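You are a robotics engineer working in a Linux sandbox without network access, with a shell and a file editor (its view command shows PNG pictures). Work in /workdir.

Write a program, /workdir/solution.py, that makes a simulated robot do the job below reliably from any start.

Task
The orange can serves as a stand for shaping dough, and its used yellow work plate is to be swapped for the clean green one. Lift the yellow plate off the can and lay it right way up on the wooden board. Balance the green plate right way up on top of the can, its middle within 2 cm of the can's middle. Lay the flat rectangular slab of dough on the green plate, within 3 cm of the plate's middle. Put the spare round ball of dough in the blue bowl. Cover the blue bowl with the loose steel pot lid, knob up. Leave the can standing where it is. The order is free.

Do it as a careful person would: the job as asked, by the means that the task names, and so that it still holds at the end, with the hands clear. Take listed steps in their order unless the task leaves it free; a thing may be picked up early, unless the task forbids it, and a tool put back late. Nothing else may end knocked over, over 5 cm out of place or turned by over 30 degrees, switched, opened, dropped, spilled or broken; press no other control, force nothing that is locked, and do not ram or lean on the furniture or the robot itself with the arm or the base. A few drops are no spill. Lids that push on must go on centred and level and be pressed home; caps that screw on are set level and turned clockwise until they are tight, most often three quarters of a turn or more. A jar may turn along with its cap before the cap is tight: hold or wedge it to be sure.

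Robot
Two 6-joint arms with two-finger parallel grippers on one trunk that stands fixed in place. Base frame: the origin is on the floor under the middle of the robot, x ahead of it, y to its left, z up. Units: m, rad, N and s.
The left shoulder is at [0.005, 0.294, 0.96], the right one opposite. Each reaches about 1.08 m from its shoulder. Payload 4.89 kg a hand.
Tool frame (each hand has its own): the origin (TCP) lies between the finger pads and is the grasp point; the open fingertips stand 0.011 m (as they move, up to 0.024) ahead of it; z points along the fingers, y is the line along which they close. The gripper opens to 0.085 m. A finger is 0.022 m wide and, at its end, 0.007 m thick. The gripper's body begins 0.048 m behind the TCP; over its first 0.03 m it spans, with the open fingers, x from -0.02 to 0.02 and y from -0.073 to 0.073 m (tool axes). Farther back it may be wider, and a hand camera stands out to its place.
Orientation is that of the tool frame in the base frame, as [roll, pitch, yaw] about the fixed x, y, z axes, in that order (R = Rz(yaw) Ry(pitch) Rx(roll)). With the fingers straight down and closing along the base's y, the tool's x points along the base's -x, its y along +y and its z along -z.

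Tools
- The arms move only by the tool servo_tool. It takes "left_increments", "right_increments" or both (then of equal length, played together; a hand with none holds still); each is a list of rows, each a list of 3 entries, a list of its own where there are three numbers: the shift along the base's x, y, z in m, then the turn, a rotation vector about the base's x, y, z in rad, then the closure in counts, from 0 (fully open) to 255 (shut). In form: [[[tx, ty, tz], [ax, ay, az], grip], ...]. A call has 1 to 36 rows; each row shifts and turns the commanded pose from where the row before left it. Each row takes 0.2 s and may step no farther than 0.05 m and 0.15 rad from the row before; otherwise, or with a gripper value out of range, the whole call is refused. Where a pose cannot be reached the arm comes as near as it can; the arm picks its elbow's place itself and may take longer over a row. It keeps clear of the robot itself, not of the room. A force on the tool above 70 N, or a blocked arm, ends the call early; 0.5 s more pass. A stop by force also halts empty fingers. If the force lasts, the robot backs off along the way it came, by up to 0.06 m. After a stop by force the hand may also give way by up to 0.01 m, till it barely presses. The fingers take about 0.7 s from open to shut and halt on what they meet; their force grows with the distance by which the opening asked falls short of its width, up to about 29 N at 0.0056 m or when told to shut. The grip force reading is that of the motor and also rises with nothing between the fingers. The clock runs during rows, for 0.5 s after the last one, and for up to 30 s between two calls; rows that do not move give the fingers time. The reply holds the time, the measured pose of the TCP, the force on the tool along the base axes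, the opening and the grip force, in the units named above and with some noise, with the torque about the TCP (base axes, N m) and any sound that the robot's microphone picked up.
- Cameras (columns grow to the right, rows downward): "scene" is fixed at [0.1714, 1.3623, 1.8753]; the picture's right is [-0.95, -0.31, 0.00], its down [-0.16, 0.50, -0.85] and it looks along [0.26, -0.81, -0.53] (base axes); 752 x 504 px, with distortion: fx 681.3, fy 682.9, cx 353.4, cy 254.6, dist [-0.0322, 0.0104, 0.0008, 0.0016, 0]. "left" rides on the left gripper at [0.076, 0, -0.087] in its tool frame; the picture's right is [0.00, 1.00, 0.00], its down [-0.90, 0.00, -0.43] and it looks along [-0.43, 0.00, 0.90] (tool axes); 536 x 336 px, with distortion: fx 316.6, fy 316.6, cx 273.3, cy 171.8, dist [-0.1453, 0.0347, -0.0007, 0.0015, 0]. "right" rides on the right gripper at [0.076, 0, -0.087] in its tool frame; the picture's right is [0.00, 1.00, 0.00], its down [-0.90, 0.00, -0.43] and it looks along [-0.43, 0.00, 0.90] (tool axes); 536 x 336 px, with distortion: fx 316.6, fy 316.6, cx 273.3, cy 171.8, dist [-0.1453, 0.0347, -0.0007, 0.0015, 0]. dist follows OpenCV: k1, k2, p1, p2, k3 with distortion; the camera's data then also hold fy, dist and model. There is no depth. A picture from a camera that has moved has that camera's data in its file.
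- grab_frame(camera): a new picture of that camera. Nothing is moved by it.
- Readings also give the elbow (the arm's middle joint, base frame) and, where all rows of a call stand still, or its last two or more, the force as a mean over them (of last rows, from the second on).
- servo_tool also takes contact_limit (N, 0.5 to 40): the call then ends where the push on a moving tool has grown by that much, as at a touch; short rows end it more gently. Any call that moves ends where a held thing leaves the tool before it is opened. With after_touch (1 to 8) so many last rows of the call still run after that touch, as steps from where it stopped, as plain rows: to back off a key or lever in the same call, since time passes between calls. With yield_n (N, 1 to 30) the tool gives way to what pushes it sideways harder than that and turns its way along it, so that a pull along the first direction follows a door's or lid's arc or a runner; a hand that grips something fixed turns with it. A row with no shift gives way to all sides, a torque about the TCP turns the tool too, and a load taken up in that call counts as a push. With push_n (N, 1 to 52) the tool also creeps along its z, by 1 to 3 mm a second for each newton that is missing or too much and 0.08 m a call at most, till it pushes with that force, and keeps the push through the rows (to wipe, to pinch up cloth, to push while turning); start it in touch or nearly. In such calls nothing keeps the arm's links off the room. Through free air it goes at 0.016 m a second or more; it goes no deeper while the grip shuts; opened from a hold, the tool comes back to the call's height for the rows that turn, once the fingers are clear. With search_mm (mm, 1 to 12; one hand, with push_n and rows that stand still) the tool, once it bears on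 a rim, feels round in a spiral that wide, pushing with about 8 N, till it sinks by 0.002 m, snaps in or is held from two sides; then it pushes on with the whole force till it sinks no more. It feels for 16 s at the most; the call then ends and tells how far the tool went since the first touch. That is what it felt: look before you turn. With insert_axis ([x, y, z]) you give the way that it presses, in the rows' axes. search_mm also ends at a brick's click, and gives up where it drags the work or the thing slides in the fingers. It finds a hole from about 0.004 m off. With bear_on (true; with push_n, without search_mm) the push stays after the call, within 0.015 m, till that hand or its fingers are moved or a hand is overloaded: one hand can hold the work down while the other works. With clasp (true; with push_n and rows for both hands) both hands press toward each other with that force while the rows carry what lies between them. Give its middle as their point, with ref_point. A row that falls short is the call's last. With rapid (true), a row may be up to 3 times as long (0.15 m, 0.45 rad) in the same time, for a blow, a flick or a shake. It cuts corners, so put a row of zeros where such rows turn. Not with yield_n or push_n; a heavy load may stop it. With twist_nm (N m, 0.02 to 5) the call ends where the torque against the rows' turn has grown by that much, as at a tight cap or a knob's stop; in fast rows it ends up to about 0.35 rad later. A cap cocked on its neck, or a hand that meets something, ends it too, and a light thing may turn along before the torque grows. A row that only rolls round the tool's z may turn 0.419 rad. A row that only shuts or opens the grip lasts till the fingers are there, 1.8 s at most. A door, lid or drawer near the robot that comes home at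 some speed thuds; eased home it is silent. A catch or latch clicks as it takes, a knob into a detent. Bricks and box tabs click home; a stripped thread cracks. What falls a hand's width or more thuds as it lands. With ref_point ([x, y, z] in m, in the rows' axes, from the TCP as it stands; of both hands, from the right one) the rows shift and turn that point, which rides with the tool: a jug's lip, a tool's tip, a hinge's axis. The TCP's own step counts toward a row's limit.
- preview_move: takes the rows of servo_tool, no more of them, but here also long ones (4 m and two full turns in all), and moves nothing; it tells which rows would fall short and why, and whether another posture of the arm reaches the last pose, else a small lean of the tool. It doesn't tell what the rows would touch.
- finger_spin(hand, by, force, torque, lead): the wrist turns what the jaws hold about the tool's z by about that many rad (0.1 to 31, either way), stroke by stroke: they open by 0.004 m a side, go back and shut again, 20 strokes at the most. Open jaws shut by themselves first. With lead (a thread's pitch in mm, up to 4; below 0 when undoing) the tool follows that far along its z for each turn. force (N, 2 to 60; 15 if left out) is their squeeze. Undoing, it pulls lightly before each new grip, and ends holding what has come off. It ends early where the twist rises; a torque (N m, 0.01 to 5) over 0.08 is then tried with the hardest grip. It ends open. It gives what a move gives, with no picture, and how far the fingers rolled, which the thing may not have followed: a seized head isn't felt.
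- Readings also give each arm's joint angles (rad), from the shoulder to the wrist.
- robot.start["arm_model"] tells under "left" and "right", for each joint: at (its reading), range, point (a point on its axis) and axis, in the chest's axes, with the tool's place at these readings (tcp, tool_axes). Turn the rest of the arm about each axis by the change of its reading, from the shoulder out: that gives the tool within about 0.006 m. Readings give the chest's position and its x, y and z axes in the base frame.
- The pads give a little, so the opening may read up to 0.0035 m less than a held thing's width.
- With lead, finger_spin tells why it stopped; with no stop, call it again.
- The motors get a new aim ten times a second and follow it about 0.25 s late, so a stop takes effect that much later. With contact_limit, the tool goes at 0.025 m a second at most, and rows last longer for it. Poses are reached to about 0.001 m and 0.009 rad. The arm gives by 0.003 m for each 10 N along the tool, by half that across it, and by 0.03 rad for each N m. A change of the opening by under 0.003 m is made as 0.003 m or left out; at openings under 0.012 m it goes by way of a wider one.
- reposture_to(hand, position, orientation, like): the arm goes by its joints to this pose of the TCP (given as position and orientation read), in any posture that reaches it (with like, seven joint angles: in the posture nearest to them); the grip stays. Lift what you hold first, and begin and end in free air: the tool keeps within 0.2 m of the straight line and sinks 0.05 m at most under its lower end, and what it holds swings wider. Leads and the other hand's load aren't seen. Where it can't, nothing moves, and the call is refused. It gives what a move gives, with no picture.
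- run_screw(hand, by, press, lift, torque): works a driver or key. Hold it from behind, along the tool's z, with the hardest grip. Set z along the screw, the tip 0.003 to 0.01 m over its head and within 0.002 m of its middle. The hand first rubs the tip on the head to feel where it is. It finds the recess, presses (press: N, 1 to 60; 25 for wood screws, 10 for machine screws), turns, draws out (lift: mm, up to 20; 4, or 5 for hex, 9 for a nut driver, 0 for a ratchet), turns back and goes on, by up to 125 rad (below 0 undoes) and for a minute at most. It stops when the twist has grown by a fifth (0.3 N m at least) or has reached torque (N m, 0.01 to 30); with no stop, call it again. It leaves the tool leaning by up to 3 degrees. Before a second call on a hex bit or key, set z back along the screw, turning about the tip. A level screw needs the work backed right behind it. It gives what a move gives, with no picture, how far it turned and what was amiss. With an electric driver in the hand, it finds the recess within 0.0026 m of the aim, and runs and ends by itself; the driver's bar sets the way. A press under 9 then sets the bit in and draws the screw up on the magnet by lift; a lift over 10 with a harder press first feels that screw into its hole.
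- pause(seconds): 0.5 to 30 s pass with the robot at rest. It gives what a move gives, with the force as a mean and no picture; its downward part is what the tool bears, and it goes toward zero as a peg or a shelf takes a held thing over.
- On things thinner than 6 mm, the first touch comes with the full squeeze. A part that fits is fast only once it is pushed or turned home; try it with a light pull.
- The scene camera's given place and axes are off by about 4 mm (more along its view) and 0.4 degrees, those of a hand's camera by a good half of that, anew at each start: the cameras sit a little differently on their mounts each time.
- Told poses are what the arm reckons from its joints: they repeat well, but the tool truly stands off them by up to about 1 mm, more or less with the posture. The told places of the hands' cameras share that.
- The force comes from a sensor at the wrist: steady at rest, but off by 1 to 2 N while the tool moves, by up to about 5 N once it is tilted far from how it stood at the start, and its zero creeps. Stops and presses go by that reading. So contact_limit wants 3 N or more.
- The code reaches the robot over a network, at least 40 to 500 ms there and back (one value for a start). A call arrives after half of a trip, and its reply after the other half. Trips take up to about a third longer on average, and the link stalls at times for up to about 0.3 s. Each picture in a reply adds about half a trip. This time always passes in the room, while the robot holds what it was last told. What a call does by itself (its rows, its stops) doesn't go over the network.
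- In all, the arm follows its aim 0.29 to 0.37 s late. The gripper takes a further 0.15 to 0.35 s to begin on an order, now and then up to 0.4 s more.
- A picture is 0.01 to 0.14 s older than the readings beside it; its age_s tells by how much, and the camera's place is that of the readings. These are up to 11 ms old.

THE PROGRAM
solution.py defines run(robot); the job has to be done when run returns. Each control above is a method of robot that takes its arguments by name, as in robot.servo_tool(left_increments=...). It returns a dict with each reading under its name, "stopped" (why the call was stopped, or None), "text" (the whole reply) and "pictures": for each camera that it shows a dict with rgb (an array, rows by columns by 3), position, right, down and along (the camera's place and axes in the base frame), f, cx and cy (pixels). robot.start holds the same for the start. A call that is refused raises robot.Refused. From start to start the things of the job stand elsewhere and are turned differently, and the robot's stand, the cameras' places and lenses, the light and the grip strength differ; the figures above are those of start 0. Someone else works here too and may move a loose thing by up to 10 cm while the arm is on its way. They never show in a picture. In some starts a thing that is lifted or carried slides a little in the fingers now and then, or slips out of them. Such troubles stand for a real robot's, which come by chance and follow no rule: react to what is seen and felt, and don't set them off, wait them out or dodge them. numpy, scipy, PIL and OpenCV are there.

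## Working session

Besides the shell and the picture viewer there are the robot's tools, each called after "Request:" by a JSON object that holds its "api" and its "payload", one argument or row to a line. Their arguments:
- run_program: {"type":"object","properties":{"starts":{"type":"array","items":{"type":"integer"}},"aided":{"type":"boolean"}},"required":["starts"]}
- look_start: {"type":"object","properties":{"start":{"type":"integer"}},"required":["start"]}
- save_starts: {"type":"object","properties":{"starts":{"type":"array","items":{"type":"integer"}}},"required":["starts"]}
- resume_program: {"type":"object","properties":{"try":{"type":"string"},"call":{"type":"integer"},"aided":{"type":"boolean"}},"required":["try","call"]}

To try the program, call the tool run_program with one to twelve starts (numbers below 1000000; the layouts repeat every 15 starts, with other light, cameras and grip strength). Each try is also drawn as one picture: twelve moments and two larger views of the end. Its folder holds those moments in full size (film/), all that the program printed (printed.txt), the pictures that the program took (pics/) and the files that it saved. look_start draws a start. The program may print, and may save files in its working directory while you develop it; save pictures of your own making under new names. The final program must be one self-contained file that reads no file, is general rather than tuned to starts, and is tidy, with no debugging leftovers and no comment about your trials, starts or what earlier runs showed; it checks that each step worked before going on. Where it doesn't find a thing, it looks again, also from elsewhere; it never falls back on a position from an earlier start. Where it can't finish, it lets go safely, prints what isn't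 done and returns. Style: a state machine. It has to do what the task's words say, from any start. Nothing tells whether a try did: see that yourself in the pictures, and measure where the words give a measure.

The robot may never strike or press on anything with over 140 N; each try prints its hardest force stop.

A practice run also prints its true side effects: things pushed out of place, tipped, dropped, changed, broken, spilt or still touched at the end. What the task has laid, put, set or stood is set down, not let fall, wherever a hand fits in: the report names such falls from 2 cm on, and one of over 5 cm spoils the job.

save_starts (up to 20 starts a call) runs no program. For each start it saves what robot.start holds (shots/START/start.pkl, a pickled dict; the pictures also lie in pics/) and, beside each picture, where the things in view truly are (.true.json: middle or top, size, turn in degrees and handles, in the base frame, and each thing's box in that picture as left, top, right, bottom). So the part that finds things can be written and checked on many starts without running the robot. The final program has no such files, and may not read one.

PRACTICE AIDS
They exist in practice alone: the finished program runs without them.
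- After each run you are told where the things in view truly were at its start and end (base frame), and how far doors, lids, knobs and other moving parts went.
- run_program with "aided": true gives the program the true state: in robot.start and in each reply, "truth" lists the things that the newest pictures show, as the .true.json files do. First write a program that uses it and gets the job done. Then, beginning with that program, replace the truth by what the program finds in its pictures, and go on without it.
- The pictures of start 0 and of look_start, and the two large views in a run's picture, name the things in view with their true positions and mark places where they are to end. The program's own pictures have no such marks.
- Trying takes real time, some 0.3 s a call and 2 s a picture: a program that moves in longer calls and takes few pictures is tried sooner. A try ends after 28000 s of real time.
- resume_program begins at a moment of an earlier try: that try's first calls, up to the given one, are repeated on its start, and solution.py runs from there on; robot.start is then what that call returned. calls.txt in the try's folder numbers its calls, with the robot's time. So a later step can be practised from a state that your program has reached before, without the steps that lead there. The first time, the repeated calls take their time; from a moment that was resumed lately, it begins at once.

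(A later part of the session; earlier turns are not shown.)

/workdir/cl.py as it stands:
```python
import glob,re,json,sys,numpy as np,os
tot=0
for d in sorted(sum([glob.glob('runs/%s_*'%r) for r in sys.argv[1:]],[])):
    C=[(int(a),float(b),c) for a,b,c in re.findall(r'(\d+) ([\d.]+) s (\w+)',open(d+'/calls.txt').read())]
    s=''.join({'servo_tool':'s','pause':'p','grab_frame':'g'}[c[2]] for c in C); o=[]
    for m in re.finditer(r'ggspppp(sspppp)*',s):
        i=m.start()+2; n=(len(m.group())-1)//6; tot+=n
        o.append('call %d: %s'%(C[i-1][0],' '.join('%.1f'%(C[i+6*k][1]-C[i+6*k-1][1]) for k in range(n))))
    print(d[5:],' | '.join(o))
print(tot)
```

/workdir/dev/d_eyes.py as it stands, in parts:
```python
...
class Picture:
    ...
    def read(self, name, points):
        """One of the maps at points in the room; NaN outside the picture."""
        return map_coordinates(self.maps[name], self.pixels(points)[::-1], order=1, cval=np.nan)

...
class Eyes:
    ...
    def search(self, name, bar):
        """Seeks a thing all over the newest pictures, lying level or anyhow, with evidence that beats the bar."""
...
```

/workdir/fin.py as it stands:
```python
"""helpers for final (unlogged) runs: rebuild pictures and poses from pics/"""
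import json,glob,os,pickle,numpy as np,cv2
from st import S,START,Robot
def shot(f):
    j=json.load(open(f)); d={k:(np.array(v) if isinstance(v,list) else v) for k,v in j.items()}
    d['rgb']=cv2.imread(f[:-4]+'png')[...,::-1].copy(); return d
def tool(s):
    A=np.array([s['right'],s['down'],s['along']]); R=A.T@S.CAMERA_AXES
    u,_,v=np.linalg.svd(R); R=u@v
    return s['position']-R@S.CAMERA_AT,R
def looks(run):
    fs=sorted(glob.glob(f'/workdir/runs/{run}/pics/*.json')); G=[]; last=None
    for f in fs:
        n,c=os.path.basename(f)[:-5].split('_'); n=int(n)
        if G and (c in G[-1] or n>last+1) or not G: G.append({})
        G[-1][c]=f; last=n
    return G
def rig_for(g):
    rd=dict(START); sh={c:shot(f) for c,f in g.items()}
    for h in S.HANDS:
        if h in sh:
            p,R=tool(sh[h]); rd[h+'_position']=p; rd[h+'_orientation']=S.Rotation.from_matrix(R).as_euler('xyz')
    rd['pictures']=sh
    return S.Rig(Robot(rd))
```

```bash
cd /workdir && cat runs/057_*/printed.txt | head; cat inb.py; python3 cl.py 057
```

```text
"""where the ball truly was when last seen (aided runs)"""
import sys,glob,pickle,numpy as np
for run in sorted(glob.glob('runs/%s_start*'%sys.argv[1])):
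    d=pickle.load(open(sorted(glob.glob(run+'/shot_*.pkl'))[-1],'rb'))['truth']
    print(run[9:],((np.array(d['ball']['centre'])-d['bowl']['centre'])*1e3).round().astype(int),end='; ')
057_start501 call 71: 2.5 | call 105: 2.5
057_start502 call 80: 2.0 | call 112: 3.3 2.7
057_start503 call 91: 2.0 | call 126: 2.1
057_start504 call 48: 2.0 | call 110: 2.1
057_start505 call 79: 3.1 1.9 | call 120: 2.0
057_start506 call 44: 2.4 | call 116: 2.5
057_start507 call 81: 2.5 | call 116: 2.8
057_start508 call 84: 2.6 | call 153: 2.0
057_start509 call 76: 2.4 | call 110: 2.4
057_start510 call 77: 2.2 | call 117: 2.2
057_start511 call 46: 3.0 | call 109: 2.3
057_start512 call 48: 2.1 | call 120: 2.0
26
```

```bash
cd /workdir && cat > bowlv.py <<'EOF'
import glob,re,json,sys,numpy as np,cv2
from fin import shot,tool
tiles=[]
for d in sorted(glob.glob('runs/%s_*'%sys.argv[1])):
    C=re.findall(r'(\d+) ([\d.]+) s (\w+)',open(d+'/calls.txt').read())
    s=''.join({'servo_tool':'s','pause':'p','grab_frame':'g'}[c[2]] for c in C)
    fs=sorted(glob.glob(d+'/pics/*.json'))[-s.count('g'):]
    i=list(re.finditer(r'ggspppp(sspppp)*',s))[-1].end()
    j=i+re.search(r'ssggssgg',s[i:]).end(); n=s[:j].count('g')
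    f=min(fs[n-2:n],key=lambda f:tool(shot(f))[0][2])
    im=cv2.resize(cv2.imread(f[:-5]+'.png'),(268,168)); cv2.putText(im,d[-3:],(4,16),0,0.55,(0,0,255),2); tiles.append(im)
while len(tiles)%4: tiles.append(0*tiles[0])
cv2.imwrite('view/bowl%s.png'%sys.argv[1],np.vstack([np.hstack(tiles[k:k+4]) for k in range(0,len(tiles),4)]))
EOF
python3 bowlv.py 057
```

```text
(no output)
```

View /workdir/view/bowl057.png

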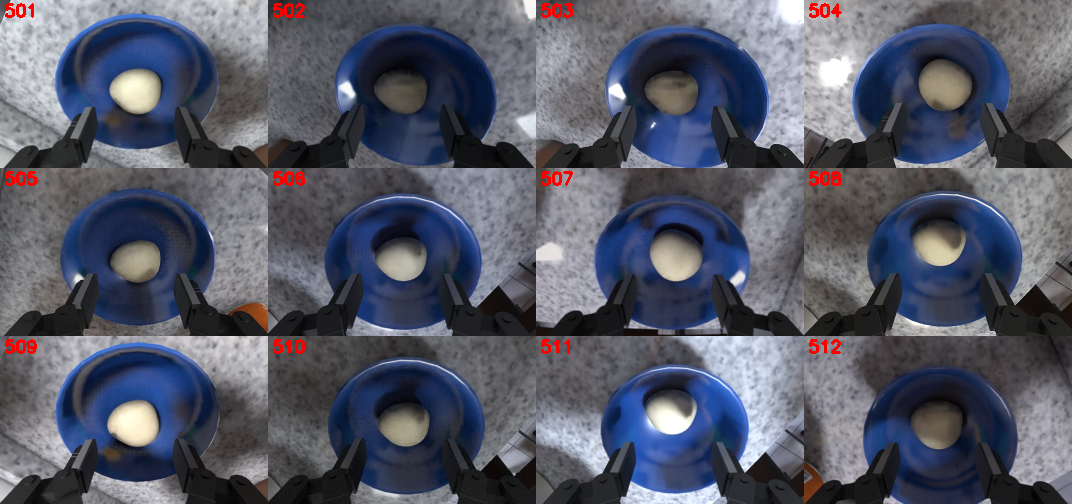

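```bash
cd /workdir && cat > endv.py <<'EOF'
import glob,sys,numpy as np,cv2
tiles=[]
for d in sorted(glob.glob('runs/%s_*'%sys.argv[1])):
    f=sorted(glob.glob(d+'/pics/*scene.png'))[-1]
    im=cv2.resize(cv2.imread(f)[60:440,150:650],(290,220)); cv2.putText(im,d[-3:],(4,16),0,0.55,(0,0,255),2); tiles.append(im)
while len(tiles)%4: tiles.append(0*tiles[0])
cv2.imwrite('view/end%s.png'%sys.argv[1],np.vstack([np.hstack(tiles[k:k+4]) for k in range(0,len(tiles),4)]))
EOF
python3 endv.py 057
```

```text
(no output)
```

View /workdir/view/end057.png

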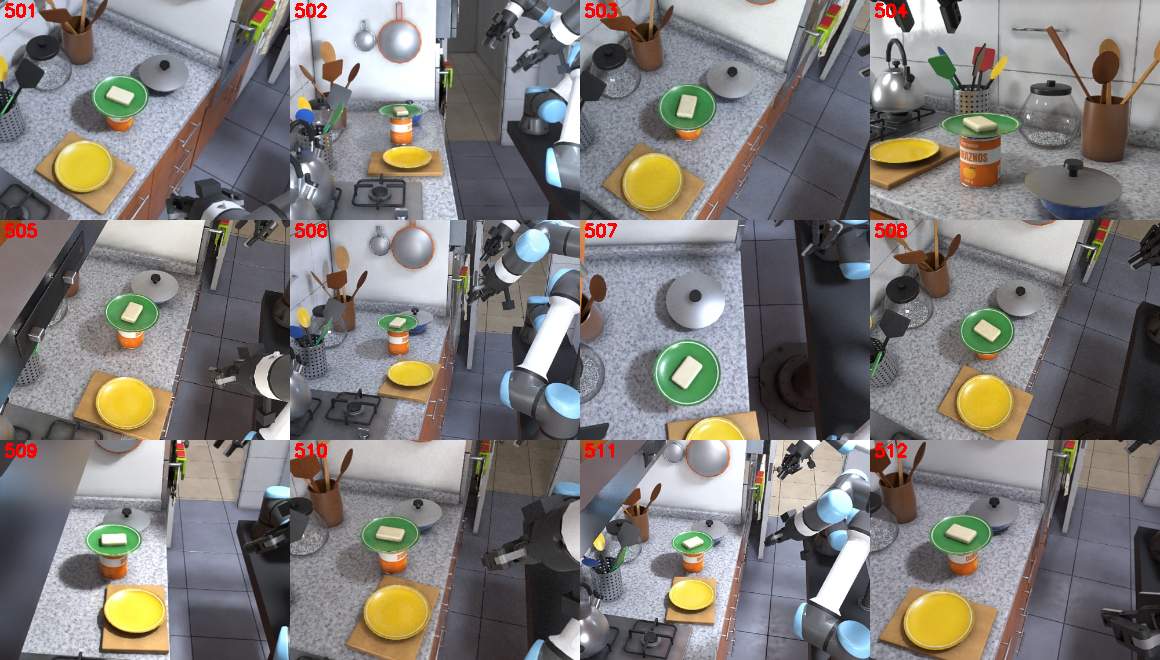

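Request:
{"api": "run_program", "payload": {
  "starts": [513,514,515,516,517,518,519,520,521,522,523,524]
}}

```text
start 513: the program ran to its end; ended at 327 s after 188 calls; force stops 0; side effects: none; picture: runs/058_start513/film.png
truly, at the start (base frame, m): fruit plate middle [0.68, -0.02, 1.026], turned -90.0 degrees; wooden board middle [0.66, 0.2, 0.908], turned 0.0 degrees; bread plate middle [0.65, -0.25, 0.964], turned -90.0 degrees; peach can middle [0.68, -0.02, 0.957], turned -90.0 degrees; dough slab middle [0.695, -0.127, 0.909], turned -8.0 degrees; dough ball middle [0.857, -0.127, 0.917], turned -91.0 degrees; soup bowl middle [0.65, -0.25, 0.931], turned -90.0 degrees; pot lid middle [0.845, 0.04, 0.922], turned -90.0 degrees; strainer middle [0.7, -0.423, 1.291], turned -90.0 degrees; oven function knob middle [0.491, -0.578, 1.18], turned to 0.0 degrees (shut 0.0, open 120.0); silicone pot grip middle [0.45, -0.543, 1.051], turned -90.0 degrees; silicone pot grip middle [0.45, -0.626, 1.051], turned -90.0 degrees
truly, at the end (base frame, m): fruit plate middle [0.653, 0.204, 0.927], turned -86.0 degrees; wooden board middle [0.655, 0.203, 0.908], turned 0.0 degrees; bread plate middle [0.681, -0.023, 1.026], turned -72.0 degrees; peach can middle [0.68, -0.02, 0.957], turned -90.0 degrees; dough slab middle [0.681, -0.022, 1.033], turned -117.0 degrees; soup bowl middle [0.65, -0.25, 0.931], turned -90.0 degrees; pot lid middle [0.652, -0.249, 0.984], turned -92.0 degrees; silicone pot grip middle [0.45, -0.543, 1.051], turned -90.0 degrees; oven function knob middle [0.491, -0.578, 1.18], turned to 0.0 degrees (shut 0.0, open 120.0); strainer middle [0.7, -0.423, 1.291], turned -90.0 degrees
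truly, parts that move: oven function knob turns from 0 (shut) to 120 (open) degrees: 0 at the start, 0 to 0 on the way, 0 at the end; utensil unit top drawer slides from 0 (shut) to 430 (open) mm: 0 at the start, 0 to 0 on the way, 0 at the end; utensil unit second drawer slides from 0 (shut) to 430 (open) mm: 0 at the start, 0 to 0 on the way, 0 at the end; kettle whistle turns from 0 (shut) to 70 (open) degrees: -0 at the start, -0 to -0 on the way, -0 at the end

start 514: the program ran to its end; ended at 327 s after 180 calls; force stops 0; side effects: none; picture: runs/058_start514/film.png
truly, at the start (base frame, m): fruit plate middle [0.68, -0.07, 1.026], turned -90.0 degrees; wooden board middle [0.603, 0.166, 0.908], turned 2.0 degrees; bread plate middle [0.65, -0.3, 0.964], turned -90.0 degrees; peach can middle [0.68, -0.07, 0.957], turned -90.0 degrees; dough slab middle [0.778, -0.235, 0.909], turned -1.0 degrees; dough ball middle [0.857, -0.177, 0.917], turned -91.0 degrees; soup bowl middle [0.65, -0.3, 0.931], turned -90.0 degrees; pot lid middle [0.845, -0.01, 0.922], turned -90.0 degrees; strainer middle [0.7, -0.473, 1.291], turned -90.0 degrees; oven function knob middle [0.491, -0.628, 1.18], turned to 0.0 degrees (shut 0.0, open 120.0); silicone pot grip middle [0.45, -0.593, 1.051], turned -90.0 degrees; silicone pot grip middle [0.45, -0.676, 1.051], turned -90.0 degrees; tea strainer middle [0.87, -0.485, 1.279], turned -90.0 degrees
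truly, at the end (base frame, m): fruit plate middle [0.604, 0.165, 0.927], turned -70.0 degrees; wooden board middle [0.603, 0.166, 0.908], turned 2.0 degrees; bread plate middle [0.681, -0.07, 1.026], turned -77.0 degrees; peach can middle [0.68, -0.07, 0.957], turned -90.0 degrees; dough slab middle [0.679, -0.072, 1.033], turned 15.0 degrees; soup bowl middle [0.652, -0.301, 0.931], turned -91.0 degrees; pot lid middle [0.652, -0.301, 0.984], turned -105.0 degrees; strainer middle [0.7, -0.473, 1.291], turned -90.0 degrees; silicone pot grip middle [0.45, -0.593, 1.051], turned -90.0 degrees; oven function knob middle [0.491, -0.628, 1.18], turned to 0.0 degrees (shut 0.0, open 120.0)
truly, parts that move: oven function knob turns from 0 (shut) to 120 (open) degrees: 0 at the start, 0 to 0 on the way, 0 at the end; utensil unit top drawer slides from 0 (shut) to 430 (open) mm: 0 at the start, 0 to 0 on the way, 0 at the end; front right gas knob turns from 0 (shut) to 180 (open) degrees: 0 at the start, 0 to 0 on the way, 0 at the end; oven door turns from 0 (shut) to 88 (open) degrees: -0 at the start, -0 to -0 on the way, -0 at the end; utensil unit second drawer slides from 0 (shut) to 430 (open) mm: 0 at the start, 0 to 0 on the way, 0 at the end; kettle whistle turns from 0 (shut) to 70 (open) degrees: -0 at the start, -0 to -0 on the way, -0 at the end

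start 515: the program ran to its end; ended at 404 s after 187 calls; force stops 0; side effects: none; picture: runs/058_start515/film.png
truly, at the start (base frame, m): fruit plate middle [0.63, -0.07, 1.026], turned -90.0 degrees; wooden board middle [0.61, 0.15, 0.908], turned 0.0 degrees; bread plate middle [0.6, -0.3, 0.964], turned -90.0 degrees; peach can middle [0.63, -0.07, 0.957], turned -90.0 degrees; dough slab middle [0.71, -0.235, 0.909], turned 81.0 degrees; dough ball middle [0.807, -0.177, 0.917], turned -91.0 degrees; soup bowl middle [0.6, -0.3, 0.931], turned -90.0 degrees; pot lid middle [0.795, -0.01, 0.922], turned -90.0 degrees; strainer middle [0.65, -0.473, 1.291], turned -90.0 degrees; oven function knob middle [0.441, -0.628, 1.18], turned to 0.0 degrees (shut 0.0, open 120.0); silicone pot grip middle [0.4, -0.592, 1.051], turned -90.0 degrees; silicone pot grip middle [0.4, -0.676, 1.051], turned -90.0 degrees; tea strainer middle [0.82, -0.484, 1.279], turned -90.0 degrees; microwave door middle [0.378, -0.736, 1.391], turned to 0.0 degrees (shut 0.0, open 100.0)
truly, at the end (base frame, m): fruit plate middle [0.61, 0.148, 0.927], turned -45.0 degrees; wooden board middle [0.61, 0.15, 0.908], turned 0.0 degrees; bread plate middle [0.63, -0.07, 1.026], turned -85.0 degrees; peach can middle [0.63, -0.07, 0.957], turned -90.0 degrees; dough slab middle [0.63, -0.071, 1.033], turned 97.0 degrees; soup bowl middle [0.6, -0.302, 0.931], turned -90.0 degrees; pot lid middle [0.601, -0.302, 0.984], turned -108.0 degrees; strainer middle [0.65, -0.473, 1.291], turned -90.0 degrees; silicone pot grip middle [0.4, -0.592, 1.051], turned -90.0 degrees; oven function knob middle [0.441, -0.628, 1.18], turned to 0.0 degrees (shut 0.0, open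 120.0)
truly, parts that move: oven function knob turns from 0 (shut) to 120 (open) degrees: 0 at the start, 0 to 0 on the way, 0 at the end; microwave door turns from 0 (shut) to 100 (open) degrees: 0 at the start, 0 to 0 on the way, 0 at the end; utensil unit top drawer slides from 0 (shut) to 430 (open) mm: 0 at the start, 0 to 0 on the way, 0 at the end; utensil unit second drawer slides from 0 (shut) to 430 (open) mm: 0 at the start, 0 to 0 on the way, 0 at the end

start 516: the program ran to its end; ended at 289 s after 197 calls; force stops 0; side effects: none; picture: runs/058_start516/film.png
truly, at the start (base frame, m): fruit plate middle [0.73, 0.03, 1.026], turned -90.0 degrees; wooden board middle [0.71, 0.25, 0.908], turned 0.0 degrees; bread plate middle [0.7, -0.2, 0.964], turned -90.0 degrees; peach can middle [0.73, 0.03, 0.957], turned -90.0 degrees; dough slab middle [0.694, -0.078, 0.909], turned 175.0 degrees; dough ball middle [0.907, -0.077, 0.917], turned -91.0 degrees; soup bowl middle [0.7, -0.2, 0.931], turned -90.0 degrees; pot lid middle [0.895, 0.09, 0.922], turned -90.0 degrees; silicone pot grip middle [0.5, -0.493, 1.051], turned -90.0 degrees; strainer middle [0.75, -0.373, 1.291], turned -90.0 degrees; tea strainer middle [0.92, -0.385, 1.279], turned -90.0 degrees
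truly, at the end (base frame, m): fruit plate middle [0.7, 0.255, 0.927], turned -52.0 degrees; wooden board middle [0.702, 0.256, 0.908], turned 0.0 degrees; bread plate middle [0.728, 0.03, 1.026], turned -80.0 degrees; peach can middle [0.73, 0.03, 0.957], turned -90.0 degrees; dough slab middle [0.73, 0.029, 1.033], turned -172.0 degrees; soup bowl middle [0.701, -0.203, 0.931], turned -91.0 degrees; pot lid middle [0.7, -0.202, 0.984], turned -86.0 degrees; oven function knob middle [0.541, -0.528, 1.18], turned to 0.0 degrees (shut 0.0, open 120.0); silicone pot grip middle [0.5, -0.493, 1.051], turned -90.0 degrees; strainer middle [0.75, -0.373, 1.291], turned -90.0 degrees
truly, parts that move: oven function knob turns from 0 (shut) to 120 (open) degrees: 0 at the start, 0 to 0 on the way, 0 at the end; utensil unit top drawer slides from 0 (shut) to 430 (open) mm: 0 at the start, 0 to 0 on the way, 0 at the end; utensil unit second drawer slides from 0 (shut) to 430 (open) mm: 0 at the start, 0 to 0 on the way, 0 at the end; kettle whistle turns from 0 (shut) to 70 (open) degrees: -0 at the start, -0 to -0 on the way, -0 at the end

start 517: the program ran to its end; ended at 283 s after 184 calls; force stops 0; side effects: none; picture: runs/058_start517/film.png
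truly, at the start (base frame, m): fruit plate middle [0.73, -0.02, 1.026], turned -90.0 degrees; wooden board middle [0.71, 0.2, 0.908], turned 0.0 degrees; bread plate middle [0.7, -0.25, 0.964], turned -90.0 degrees; peach can middle [0.73, -0.02, 0.957], turned -90.0 degrees; dough slab middle [0.839, -0.173, 0.909], turned -92.0 degrees; dough ball middle [0.907, -0.127, 0.917], turned -91.0 degrees; soup bowl middle [0.7, -0.25, 0.931], turned -90.0 degrees; pot lid middle [0.895, 0.04, 0.922], turned -90.0 degrees; oven function knob middle [0.541, -0.578, 1.18], turned to 0.0 degrees (shut 0.0, open 120.0); silicone pot grip middle [0.5, -0.543, 1.051], turned -90.0 degrees; strainer middle [0.75, -0.423, 1.291], turned -90.0 degrees
truly, at the end (base frame, m): fruit plate middle [0.708, 0.199, 0.927], turned -67.0 degrees; wooden board middle [0.709, 0.201, 0.908], turned 0.0 degrees; bread plate middle [0.732, -0.019, 1.026], turned -80.0 degrees; peach can middle [0.73, -0.02, 0.957], turned -90.0 degrees; dough slab middle [0.732, -0.02, 1.033], turned -75.0 degrees; soup bowl middle [0.701, -0.251, 0.931], turned -90.0 degrees; pot lid middle [0.702, -0.251, 0.984], turned -96.0 degrees; silicone pot grip middle [0.5, -0.543, 1.051], turned -90.0 degrees; oven function knob middle [0.541, -0.578, 1.18], turned to 0.0 degrees (shut 0.0, open 120.0)
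truly, parts that move: oven function knob turns from 0 (shut) to 120 (open) degrees: 0 at the start, 0 to 0 on the way, 0 at the end; utensil unit top drawer slides from 0 (shut) to 430 (open) mm: 0 at the start, 0 to 0 on the way, 0 at the end; front right gas knob turns from 0 (shut) to 180 (open) degrees: 0 at the start, 0 to 0 on the way, 0 at the end; utensil unit second drawer slides from 0 (shut) to 430 (open) mm: 0 at the start, 0 to 0 on the way, 0 at the end; kettle whistle turns from 0 (shut) to 70 (open) degrees: -0 at the start, -0 to -0 on the way, -0 at the end

start 518: the program ran to its end; ended at 326 s after 190 calls; force stops 0; side effects: none; picture: runs/058_start518/film.png
truly, at the start (base frame, m): fruit plate middle [0.73, -0.02, 1.026], turned -90.0 degrees; wooden board middle [0.71, 0.2, 0.908], turned 0.0 degrees; bread plate middle [0.7, -0.25, 0.964], turned -90.0 degrees; peach can middle [0.73, -0.02, 0.957], turned -90.0 degrees; dough slab middle [0.861, -0.278, 0.909], turned 92.0 degrees; dough ball middle [0.907, -0.127, 0.917], turned -91.0 degrees; soup bowl middle [0.7, -0.25, 0.931], turned -90.0 degrees; pot lid middle [0.895, 0.04, 0.922], turned -90.0 degrees; silicone pot grip middle [0.5, -0.542, 1.051], turned -90.0 degrees; oven function knob middle [0.541, -0.577, 1.18], turned to 0.0 degrees (shut 0.0, open 120.0); strainer middle [0.75, -0.423, 1.291], turned -90.0 degrees; silicone pot grip middle [0.5, -0.625, 1.051], turned -90.0 degrees
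truly, at the end (base frame, m): fruit plate middle [0.708, 0.203, 0.927], turned -69.0 degrees; wooden board middle [0.706, 0.203, 0.908], turned 0.0 degrees; bread plate middle [0.731, -0.02, 1.026], turned -89.0 degrees; peach can middle [0.73, -0.02, 0.957], turned -90.0 degrees; dough slab middle [0.732, -0.019, 1.033], turned 113.0 degrees; soup bowl middle [0.7, -0.25, 0.931], turned -90.0 degrees; pot lid middle [0.701, -0.249, 0.984], turned -98.0 degrees; silicone pot grip middle [0.5, -0.542, 1.051], turned -90.0 degrees; oven function knob middle [0.541, -0.577, 1.18], turned to 0.0 degrees (shut 0.0, open 120.0)
truly, parts that move: oven function knob turns from 0 (shut) to 120 (open) degrees: 0 at the start, 0 to 0 on the way, 0 at the end; kettle whistle turns from 0 (shut) to 70 (open) degrees: -0 at the start, -0 to -0 on the way, -0 at the end; front right gas knob turns from 0 (shut) to 180 (open) degrees: 0 at the start, 0 to 0 on the way, 0 at the end; back right gas knob turns from 0 (shut) to 180 (open) degrees: 0 at the start, 0 to 0 on the way, 0 at the end; utensil unit top drawer slides from 0 (shut) to 430 (open) mm: 0 at the start, 0 to 0 on the way, 0 at the end; oven door turns from 0 (shut) to 88 (open) degrees: -0 at the start, -0 to -0 on the way, -0 at the end; utensil unit second drawer slides from 0 (shut) to 430 (open) mm: 0 at the start, 0 to 0 on the way, 0 at the end

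start 519: the program ran to its end; ended at 298 s after 180 calls; force stops 0; side effects: none; picture: runs/058_start519/film.png
truly, at the start (base frame, m): fruit plate middle [0.68, -0.07, 1.026], turned -90.0 degrees; wooden board middle [0.66, 0.15, 0.908], turned 0.0 degrees; bread plate middle [0.65, -0.3, 0.964], turned -90.0 degrees; peach can middle [0.68, -0.07, 0.957], turned -90.0 degrees; dough slab middle [0.73, -0.175, 0.909], turned -1.0 degrees; dough ball middle [0.857, -0.177, 0.917], turned -91.0 degrees; soup bowl middle [0.65, -0.3, 0.931], turned -90.0 degrees; pot lid middle [0.845, -0.01, 0.922], turned -90.0 degrees; silicone pot grip middle [0.45, -0.592, 1.051], turned -90.0 degrees; strainer middle [0.7, -0.473, 1.291], turned -90.0 degrees; silicone pot grip middle [0.45, -0.676, 1.051], turned -90.0 degrees
truly, at the end (base frame, m): fruit plate middle [0.662, 0.151, 0.927], turned -71.0 degrees; wooden board middle [0.66, 0.15, 0.908], turned 0.0 degrees; bread plate middle [0.681, -0.069, 1.026], turned -80.0 degrees; peach can middle [0.68, -0.07, 0.957], turned -90.0 degrees; dough slab middle [0.68, -0.068, 1.033], turned 56.0 degrees; soup bowl middle [0.65, -0.3, 0.931], turned -90.0 degrees; pot lid middle [0.651, -0.3, 0.984], turned -105.0 degrees; strainer middle [0.7, -0.473, 1.291], turned -90.0 degrees; silicone pot grip middle [0.45, -0.592, 1.051], turned -90.0 degrees; oven function knob middle [0.491, -0.628, 1.18], turned to 0.0 degrees (shut 0.0, open 120.0)
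truly, parts that move: oven function knob turns from 0 (shut) to 120 (open) degrees: 0 at the start, 0 to 0 on the way, 0 at the end; kettle whistle turns from 0 (shut) to 70 (open) degrees: -0 at the start, -0 to -0 on the way, -0 at the end; front right gas knob turns from 0 (shut) to 180 (open) degrees: 0 at the start, 0 to 0 on the way, 0 at the end; back right gas knob turns from 0 (shut) to 180 (open) degrees: 0 at the start, 0 to 0 on the way, 0 at the end; utensil unit top drawer slides from 0 (shut) to 430 (open) mm: 0 at the start, 0 to 0 on the way, 0 at the end; oven door turns from 0 (shut) to 88 (open) degrees: -0 at the start, -0 to -0 on the way, -0 at the end; utensil unit second drawer slides from 0 (shut) to 430 (open) mm: 0 at the start, 0 to 0 on the way, 0 at the end

start 520: the program ran to its end; ended at 379 s after 200 calls; force stops 0; side effects: none; picture: runs/058_start520/film.png
truly, at the start (base frame, m): fruit plate middle [0.63, -0.02, 1.026], turned -90.0 degrees; wooden board middle [0.576, 0.246, 0.908], turned 177.0 degrees; bread plate middle [0.6, -0.25, 0.964], turned -90.0 degrees; peach can middle [0.63, -0.02, 0.957], turned -90.0 degrees; dough slab middle [0.735, -0.216, 0.909], turned -158.0 degrees; dough ball middle [0.807, -0.127, 0.917], turned -91.0 degrees; soup bowl middle [0.6, -0.25, 0.931], turned -90.0 degrees; pot lid middle [0.795, 0.04, 0.922], turned -90.0 degrees; strainer middle [0.65, -0.423, 1.291], turned -90.0 degrees; silicone pot grip middle [0.4, -0.543, 1.051], turned -90.0 degrees; spatula middle [0.883, 0.186, 1.039], turned -126.0 degrees; spatula middle [0.892, 0.245, 1.027], turned -141.0 degrees; silicone pot grip middle [0.4, -0.626, 1.051], turned -90.0 degrees;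 serving spoon middle [0.939, 0.261, 1.035], turned -156.0 degrees; kettle whistle middle [0.861, 0.416, 1.069], turned to -0.0 degrees (shut 0.0, open 70.0); serving spoon middle [0.936, 0.18, 1.023], turned -147.0 degrees
truly, at the end (base frame, m): fruit plate middle [0.577, 0.243, 0.927], turned -45.0 degrees; wooden board middle [0.576, 0.246, 0.908], turned 177.0 degrees; bread plate middle [0.629, -0.02, 1.026], turned -80.0 degrees; peach can middle [0.63, -0.02, 0.957], turned -90.0 degrees; dough slab middle [0.629, -0.02, 1.033], turned 90.0 degrees; soup bowl middle [0.6, -0.25, 0.931], turned -90.0 degrees; pot lid middle [0.601, -0.249, 0.984], turned -172.0 degrees; strainer middle [0.65, -0.423, 1.291], turned -90.0 degrees; oven function knob middle [0.441, -0.578, 1.18], turned to 0.0 degrees (shut 0.0, open 120.0); silicone pot grip middle [0.4, -0.543, 1.051], turned -90.0 degrees
truly, parts that move: kettle whistle turns from 0 (shut) to 70 (open) degrees: -0 at the start, -0 to -0 on the way, -0 at the end; microwave door turns from 0 (shut) to 100 (open) degrees: 0 at the start, 0 to 0 on the way, 0 at the end; oven function knob turns from 0 (shut) to 120 (open) degrees: 0 at the start, 0 to 0 on the way, 0 at the end; utensil unit top drawer slides from 0 (shut) to 430 (open) mm: 0 at the start, 0 to 0 on the way, 0 at the end; front right gas knob turns from 0 (shut) to 180 (open) degrees: 0 at the start, 0 to 0 on the way, 0 at the end; oven door turns from 0 (shut) to 88 (open) degrees: -0 at the start, -0 to -0 on the way, -0 at the end; utensil unit second drawer slides from 0 (shut) to 430 (open) mm: 0 at the start, 0 to 0 on the way, 0 at the end

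start 521: the program ran to its end; ended at 328 s after 193 calls; force stops 0; side effects: none; picture: runs/058_start521/film.png
truly, at the start (base frame, m): fruit plate middle [0.68, 0.03, 1.026], turned -90.0 degrees; wooden board middle [0.579, 0.252, 0.908], turned 85.0 degrees; bread plate middle [0.65, -0.2, 0.964], turned -90.0 degrees; peach can middle [0.68, 0.03, 0.957], turned -90.0 degrees; dough slab middle [0.758, -0.073, 0.909], turned -97.0 degrees; dough ball middle [0.857, -0.077, 0.917], turned -91.0 degrees; soup bowl middle [0.65, -0.2, 0.931], turned -90.0 degrees; pot lid middle [0.845, 0.09, 0.922], turned -90.0 degrees; silicone pot grip middle [0.45, -0.493, 1.051], turned -90.0 degrees; silicone pot grip middle [0.45, -0.576, 1.051], turned -90.0 degrees; microwave door middle [0.428, -0.636, 1.391], turned to 0.0 degrees (shut 0.0, open 100.0)
truly, at the end (base frame, m): fruit plate middle [0.579, 0.252, 0.927], turned -31.0 degrees; wooden board middle [0.579, 0.252, 0.908], turned 85.0 degrees; bread plate middle [0.681, 0.03, 1.026], turned -90.0 degrees; peach can middle [0.68, 0.03, 0.957], turned -90.0 degrees; dough slab middle [0.681, 0.029, 1.033], turned -104.0 degrees; soup bowl middle [0.65, -0.2, 0.931], turned -90.0 degrees; pot lid middle [0.652, -0.199, 0.984], turned -116.0 degrees; oven function knob middle [0.491, -0.528, 1.18], turned to 0.0 degrees (shut 0.0, open 120.0); silicone pot grip middle [0.45, -0.493, 1.051], turned -90.0 degrees; strainer middle [0.7, -0.373, 1.291], turned -90.0 degrees; silicone pot grip middle [0.45, -0.576, 1.051], turned -90.0 degrees
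truly, parts that move: microwave door turns from 0 (shut) to 100 (open) degrees: 0 at the start, 0 to 0 on the way, 0 at the end; oven function knob turns from 0 (shut) to 120 (open) degrees: 0 at the start, 0 to 0 on the way, 0 at the end; front right gas knob turns from 0 (shut) to 180 (open) degrees: 0 at the start, 0 to 0 on the way, 0 at the end; utensil unit top drawer slides from 0 (shut) to 430 (open) mm: 0 at the start, 0 to 0 on the way, 0 at the end; oven door turns from 0 (shut) to 88 (open) degrees: -0 at the start, -0 to -0 on the way, -0 at the end; utensil unit second drawer slides from 0 (shut) to 430 (open) mm: 0 at the start, 0 to 0 on the way, 0 at the end; kettle whistle turns from 0 (shut) to 70 (open) degrees: -0 at the start, -0 to -0 on the way, -0 at the end

start 522: the program ran to its end; ended at 342 s after 199 calls; force stops 0; side effects: none; picture: runs/058_start522/film.png
truly, at the start (base frame, m): fruit plate middle [0.58, 0.08, 1.026], turned -90.0 degrees; wooden board middle [0.505, 0.281, 0.908], turned -174.0 degrees; bread plate middle [0.55, -0.15, 0.964], turned -90.0 degrees; peach can middle [0.58, 0.08, 0.957], turned -90.0 degrees; dough slab middle [0.662, -0.277, 0.909], turned 79.0 degrees; dough ball middle [0.757, -0.027, 0.917], turned -91.0 degrees; soup bowl middle [0.55, -0.15, 0.931], turned -90.0 degrees; pot lid middle [0.745, 0.14, 0.922], turned -90.0 degrees; strainer middle [0.6, -0.323, 1.291], turned -90.0 degrees; silicone pot grip middle [0.35, -0.442, 1.051], turned -90.0 degrees; spatula middle [0.833, 0.286, 1.039], turned -126.0 degrees; spatula middle [0.842, 0.346, 1.027], turned -141.0 degrees; silicone pot grip middle [0.35, -0.525, 1.051], turned -90.0 degrees; serving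 spoon middle [0.886, 0.28, 1.023], turned -147.0 degrees; wooden spatula middle [0.894, -0.036, 1.073], turned -154.0 degrees; serving spoon middle [0.889, 0.361, 1.035], turned -156.0 degrees
truly, at the end (base frame, m): fruit plate middle [0.503, 0.283, 0.927], turned -60.0 degrees; wooden board middle [0.505, 0.281, 0.908], turned -174.0 degrees; bread plate middle [0.578, 0.08, 1.026], turned -80.0 degrees; peach can middle [0.58, 0.08, 0.957], turned -90.0 degrees; dough slab middle [0.579, 0.078, 1.033], turned 30.0 degrees; soup bowl middle [0.55, -0.15, 0.931], turned -90.0 degrees; pot lid middle [0.553, -0.147, 0.984], turned -121.0 degrees; strainer middle [0.6, -0.323, 1.291], turned -90.0 degrees; oven function knob middle [0.391, -0.477, 1.18], turned to 0.0 degrees (shut 0.0, open 120.0); silicone pot grip middle [0.35, -0.442, 1.051], turned -90.0 degrees; silicone pot grip middle [0.35, -0.525, 1.051], turned -90.0 degrees; microwave door middle [0.328, -0.586, 1.391], turned to 0.0 degrees (shut 0.0, open 100.0)
truly, parts that move: microwave door turns from 0 (shut) to 100 (open) degrees: 0 at the start, 0 to 0 on the way, 0 at the end; oven function knob turns from 0 (shut) to 120 (open) degrees: 0 at the start, 0 to 0 on the way, 0 at the end; kettle whistle turns from 0 (shut) to 70 (open) degrees: -0 at the start, -0 to -0 on the way, -0 at the end; front right gas knob turns from 0 (shut) to 180 (open) degrees: 0 at the start, 0 to 0 on the way, 0 at the end; back right gas knob turns from 0 (shut) to 180 (open) degrees: 0 at the start, 0 to 0 on the way, 0 at the end; back middle gas knob turns from 0 (shut) to 180 (open) degrees: 0 at the start, 0 to 0 on the way, 0 at the end; utensil unit top drawer slides from 0 (shut) to 430 (open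) mm: 0 at the start, 0 to 0 on the way, 0 at the end; oven door turns from 0 (shut) to 88 (open) degrees: -0 at the start, -0 to -0 on the way, -0 at the end
Setback in grasp: the slab has moved

start 523: the program ran to its end; ended at 277 s after 189 calls; force stops 0; side effects: none; picture: runs/058_start523/film.png
truly, at the start (base frame, m): fruit plate middle [0.68, 0.03, 1.026], turned -90.0 degrees; wooden board middle [0.597, 0.214, 0.908], turned -1.0 degrees; bread plate middle [0.65, -0.2, 0.964], turned -90.0 degrees; peach can middle [0.68, 0.03, 0.957], turned -90.0 degrees; dough slab middle [0.694, -0.335, 0.909], turned 20.0 degrees; dough ball middle [0.857, -0.077, 0.917], turned -91.0 degrees; soup bowl middle [0.65, -0.2, 0.931], turned -90.0 degrees; pot lid middle [0.845, 0.09, 0.922], turned -90.0 degrees; strainer middle [0.7, -0.373, 1.291], turned -90.0 degrees; silicone pot grip middle [0.45, -0.493, 1.051], turned -90.0 degrees
truly, at the end (base frame, m): fruit plate middle [0.597, 0.215, 0.927], turned -9.0 degrees; wooden board middle [0.597, 0.214, 0.908], turned -1.0 degrees; bread plate middle [0.68, 0.03, 1.026], turned -85.0 degrees; peach can middle [0.68, 0.03, 0.957], turned -90.0 degrees; dough slab middle [0.682, 0.031, 1.033], turned -60.0 degrees; soup bowl middle [0.65, -0.2, 0.931], turned -90.0 degrees; pot lid middle [0.649, -0.199, 0.984], turned -121.0 degrees; oven function knob middle [0.491, -0.528, 1.18], turned to 0.0 degrees (shut 0.0, open 120.0); silicone pot grip middle [0.45, -0.493, 1.051], turned -90.0 degrees; strainer middle [0.7, -0.373, 1.291], turned -90.0 degrees; silicone pot grip middle [0.45, -0.576, 1.051], turned -90.0 degrees
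truly, parts that move: oven function knob turns from 0 (shut) to 120 (open) degrees: 0 at the start, 0 to 0 on the way, 0 at the end; utensil unit top drawer slides from 0 (shut) to 430 (open) mm: 0 at the start, 0 to 0 on the way, 0 at the end; oven door turns from 0 (shut) to 88 (open) degrees: -0 at the start, -0 to -0 on the way, -0 at the end; utensil unit second drawer slides from 0 (shut) to 430 (open) mm: 0 at the start, 0 to 0 on the way, 0 at the end; kettle whistle turns from 0 (shut) to 70 (open) degrees: -0 at the start, -0 to -0 on the way, -0 at the end

start 524: the program ran to its end; ended at 361 s after 182 calls; force stops 0; side effects: none; picture: runs/058_start524/film.png
truly, at the start (base frame, m): fruit plate middle [0.68, -0.02, 1.026], turned -90.0 degrees; wooden board middle [0.598, 0.185, 0.908], turned 93.0 degrees; bread plate middle [0.65, -0.25, 0.964], turned -90.0 degrees; peach can middle [0.68, -0.02, 0.957], turned -90.0 degrees; dough slab middle [0.778, -0.156, 0.909], turned 178.0 degrees; dough ball middle [0.857, -0.127, 0.917], turned -91.0 degrees; soup bowl middle [0.65, -0.25, 0.931], turned -90.0 degrees; pot lid middle [0.845, 0.04, 0.922], turned -90.0 degrees; strainer middle [0.7, -0.423, 1.291], turned -90.0 degrees; silicone pot grip middle [0.45, -0.542, 1.051], turned -90.0 degrees; silicone pot grip middle [0.45, -0.626, 1.051], turned -90.0 degrees; microwave door middle [0.428, -0.686, 1.391], turned to 0.0 degrees (shut 0.0, open 100.0); tea strainer middle [0.87, -0.434, 1.279], turned -90.0 degrees
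truly, at the end (base frame, m): fruit plate middle [0.601, 0.19, 0.927], turned -93.0 degrees; wooden board middle [0.598, 0.185, 0.908], turned 93.0 degrees; bread plate middle [0.682, -0.02, 1.026], turned -90.0 degrees; peach can middle [0.68, -0.02, 0.957], turned -90.0 degrees; dough slab middle [0.682, -0.019, 1.033], turned -173.0 degrees; soup bowl middle [0.65, -0.249, 0.931], turned -90.0 degrees; pot lid middle [0.649, -0.248, 0.984], turned -102.0 degrees; oven function knob middle [0.491, -0.577, 1.18], turned to 0.0 degrees (shut 0.0, open 120.0); silicone pot grip middle [0.45, -0.542, 1.051], turned -90.0 degrees; strainer middle [0.7, -0.423, 1.291], turned -90.0 degrees
truly, parts that move: microwave door turns from 0 (shut) to 100 (open) degrees: 0 at the start, 0 to 0 on the way, 0 at the end; oven function knob turns from 0 (shut) to 120 (open) degrees: 0 at the start, 0 to 0 on the way, 0 at the end; utensil unit top drawer slides from 0 (shut) to 430 (open) mm: 0 at the start, 0 to 0 on the way, 0 at the end; front right gas knob turns from 0 (shut) to 180 (open) degrees: 0 at the start, 0 to 0 on the way, 0 at the end; oven door turns from 0 (shut) to 88 (open) degrees: -0 at the start, -0 to -0 on the way, -0 at the end; utensil unit second drawer slides from 0 (shut) to 430 (open) mm: 0 at the start, 0 to 0 on the way, 0 at the end
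```

```bash
cd /workdir && cmp solution.py sol_final_057.py && echo same && python3 bowlv.py 058; python3 endv.py 058; ls -la view/bowl058.png view/end058.png; wc -l solution.py
```

```text
same
-rw-r--r-- 1 agent agent  920535 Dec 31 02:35 view/bowl058.png
-rw-r--r-- 1 agent agent 1484163 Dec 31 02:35 view/end058.png
2096 solution.py
```

View /workdir/view/bowl058.png

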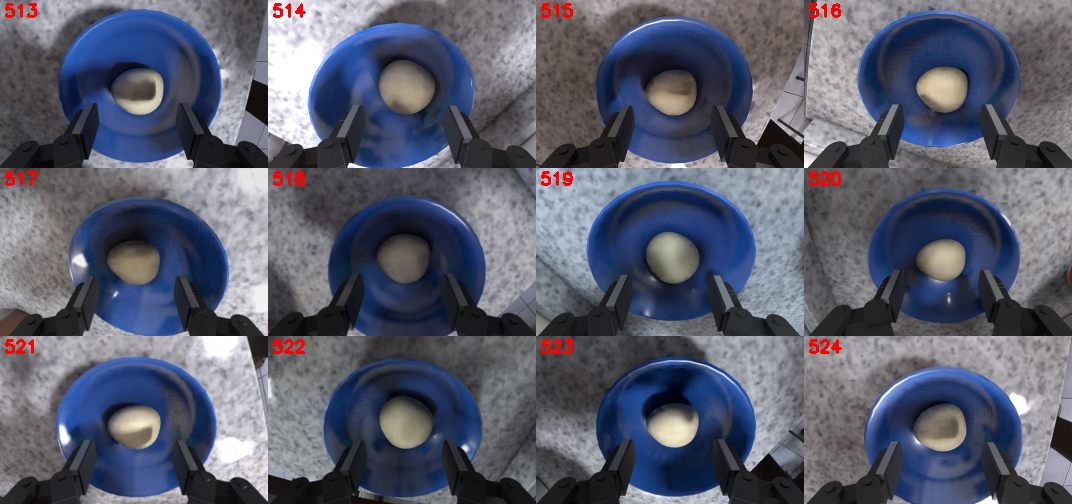

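View /workdir/view/end058.png

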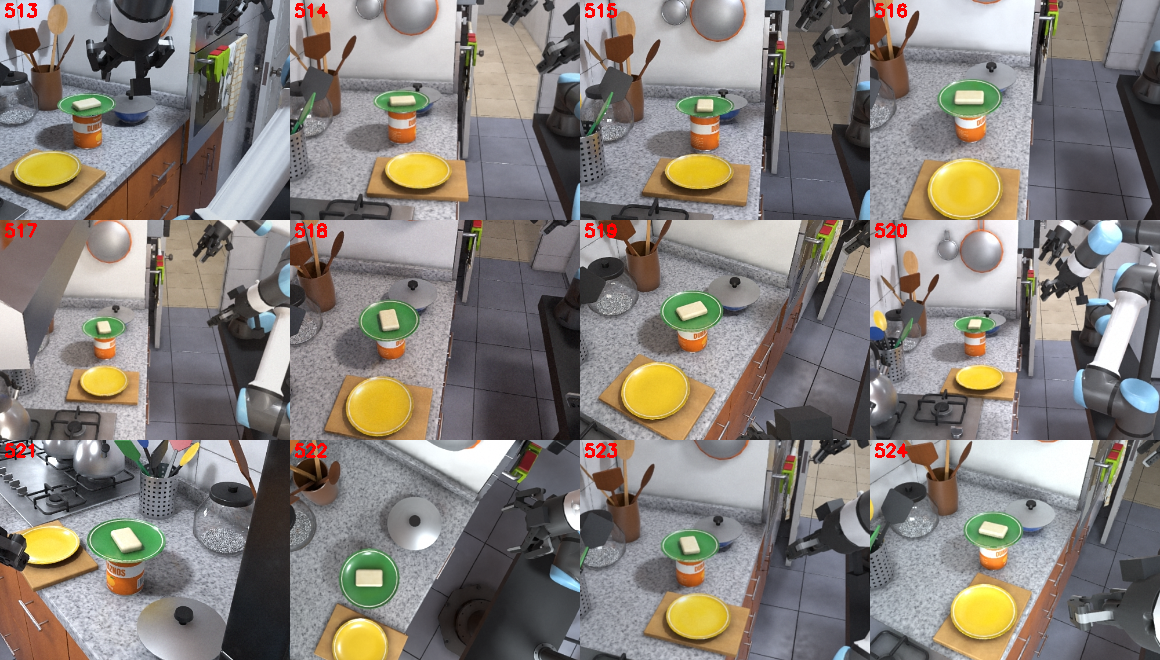

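```bash
cd /workdir && python3 -m py_compile solution.py && echo compiles; grep -nE "^\s*(import|from) " solution.py; echo ---; grep -nE "open\(|imwrite|imread|pickle|np\.load|np\.save|truth|DEBUG|debug|TODO" solution.py; echo ---; grep -niE "start [0-9]|trial|earlier run|run 0[0-9]" solution.py; echo ---; grep -n "print(" solution.py; echo ---; sed -n 1,30p solution.py
```

```text
compiles
6:from dataclasses import dataclass, replace
7:from functools import reduce
8:from heapq import heappop, heappush
9:from itertools import product
11:import cv2
12:import numpy as np
13:from scipy.linalg import block_diag
14:from scipy.ndimage import gaussian_filter1d, map_coordinates, minimum_filter1d
15:from scipy.spatial.transform import Rotation, Slerp
---
---
---
1604:                print(f"Setback in {state.__name__}: {setback}")
1610:                print(f"Not done: {words}.")
---
"""Swap the plate on the can, lay the slab on it, put the ball in the bowl and cover it.

A state machine looks, picks the next unfinished step, plans it against a model of the
room, carries it out with guarded moves and checks the outcome in new pictures.
"""
from dataclasses import dataclass, replace
from functools import reduce
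from heapq import heappop, heappush
from itertools import product

import cv2
import numpy as np
from scipy.linalg import block_diag
from scipy.ndimage import gaussian_filter1d, map_coordinates, minimum_filter1d
from scipy.spatial.transform import Rotation, Slerp

UP = np.array([0.0, 0.0, 1.0])
HANDS = ("left", "right")

# Sizes of the counter and the things (m).
COUNTER_TOP, UPSTAND_H = 0.90, 0.05
PLATE_R, PLATE_H, PLATE_FOOT_R = 0.090, 0.023, 0.043
CAN_R, CAN_H = 0.045, 0.115
BOWL_R, BOWL_H, BOWL_FOOT_R = 0.069, 0.061, 0.035
LID_R, LID_H, KNOB_R, KNOB_H = 0.089, 0.045, 0.019, 0.011
BOARD = np.array([0.26, 0.18, 0.016])
SLAB = np.array([0.08, 0.05, 0.018])
BALL_R, BALL_H = 0.028, 0.035
PLATES = ("yellow", "green")
DOUGH = ("slab", "ball")
```

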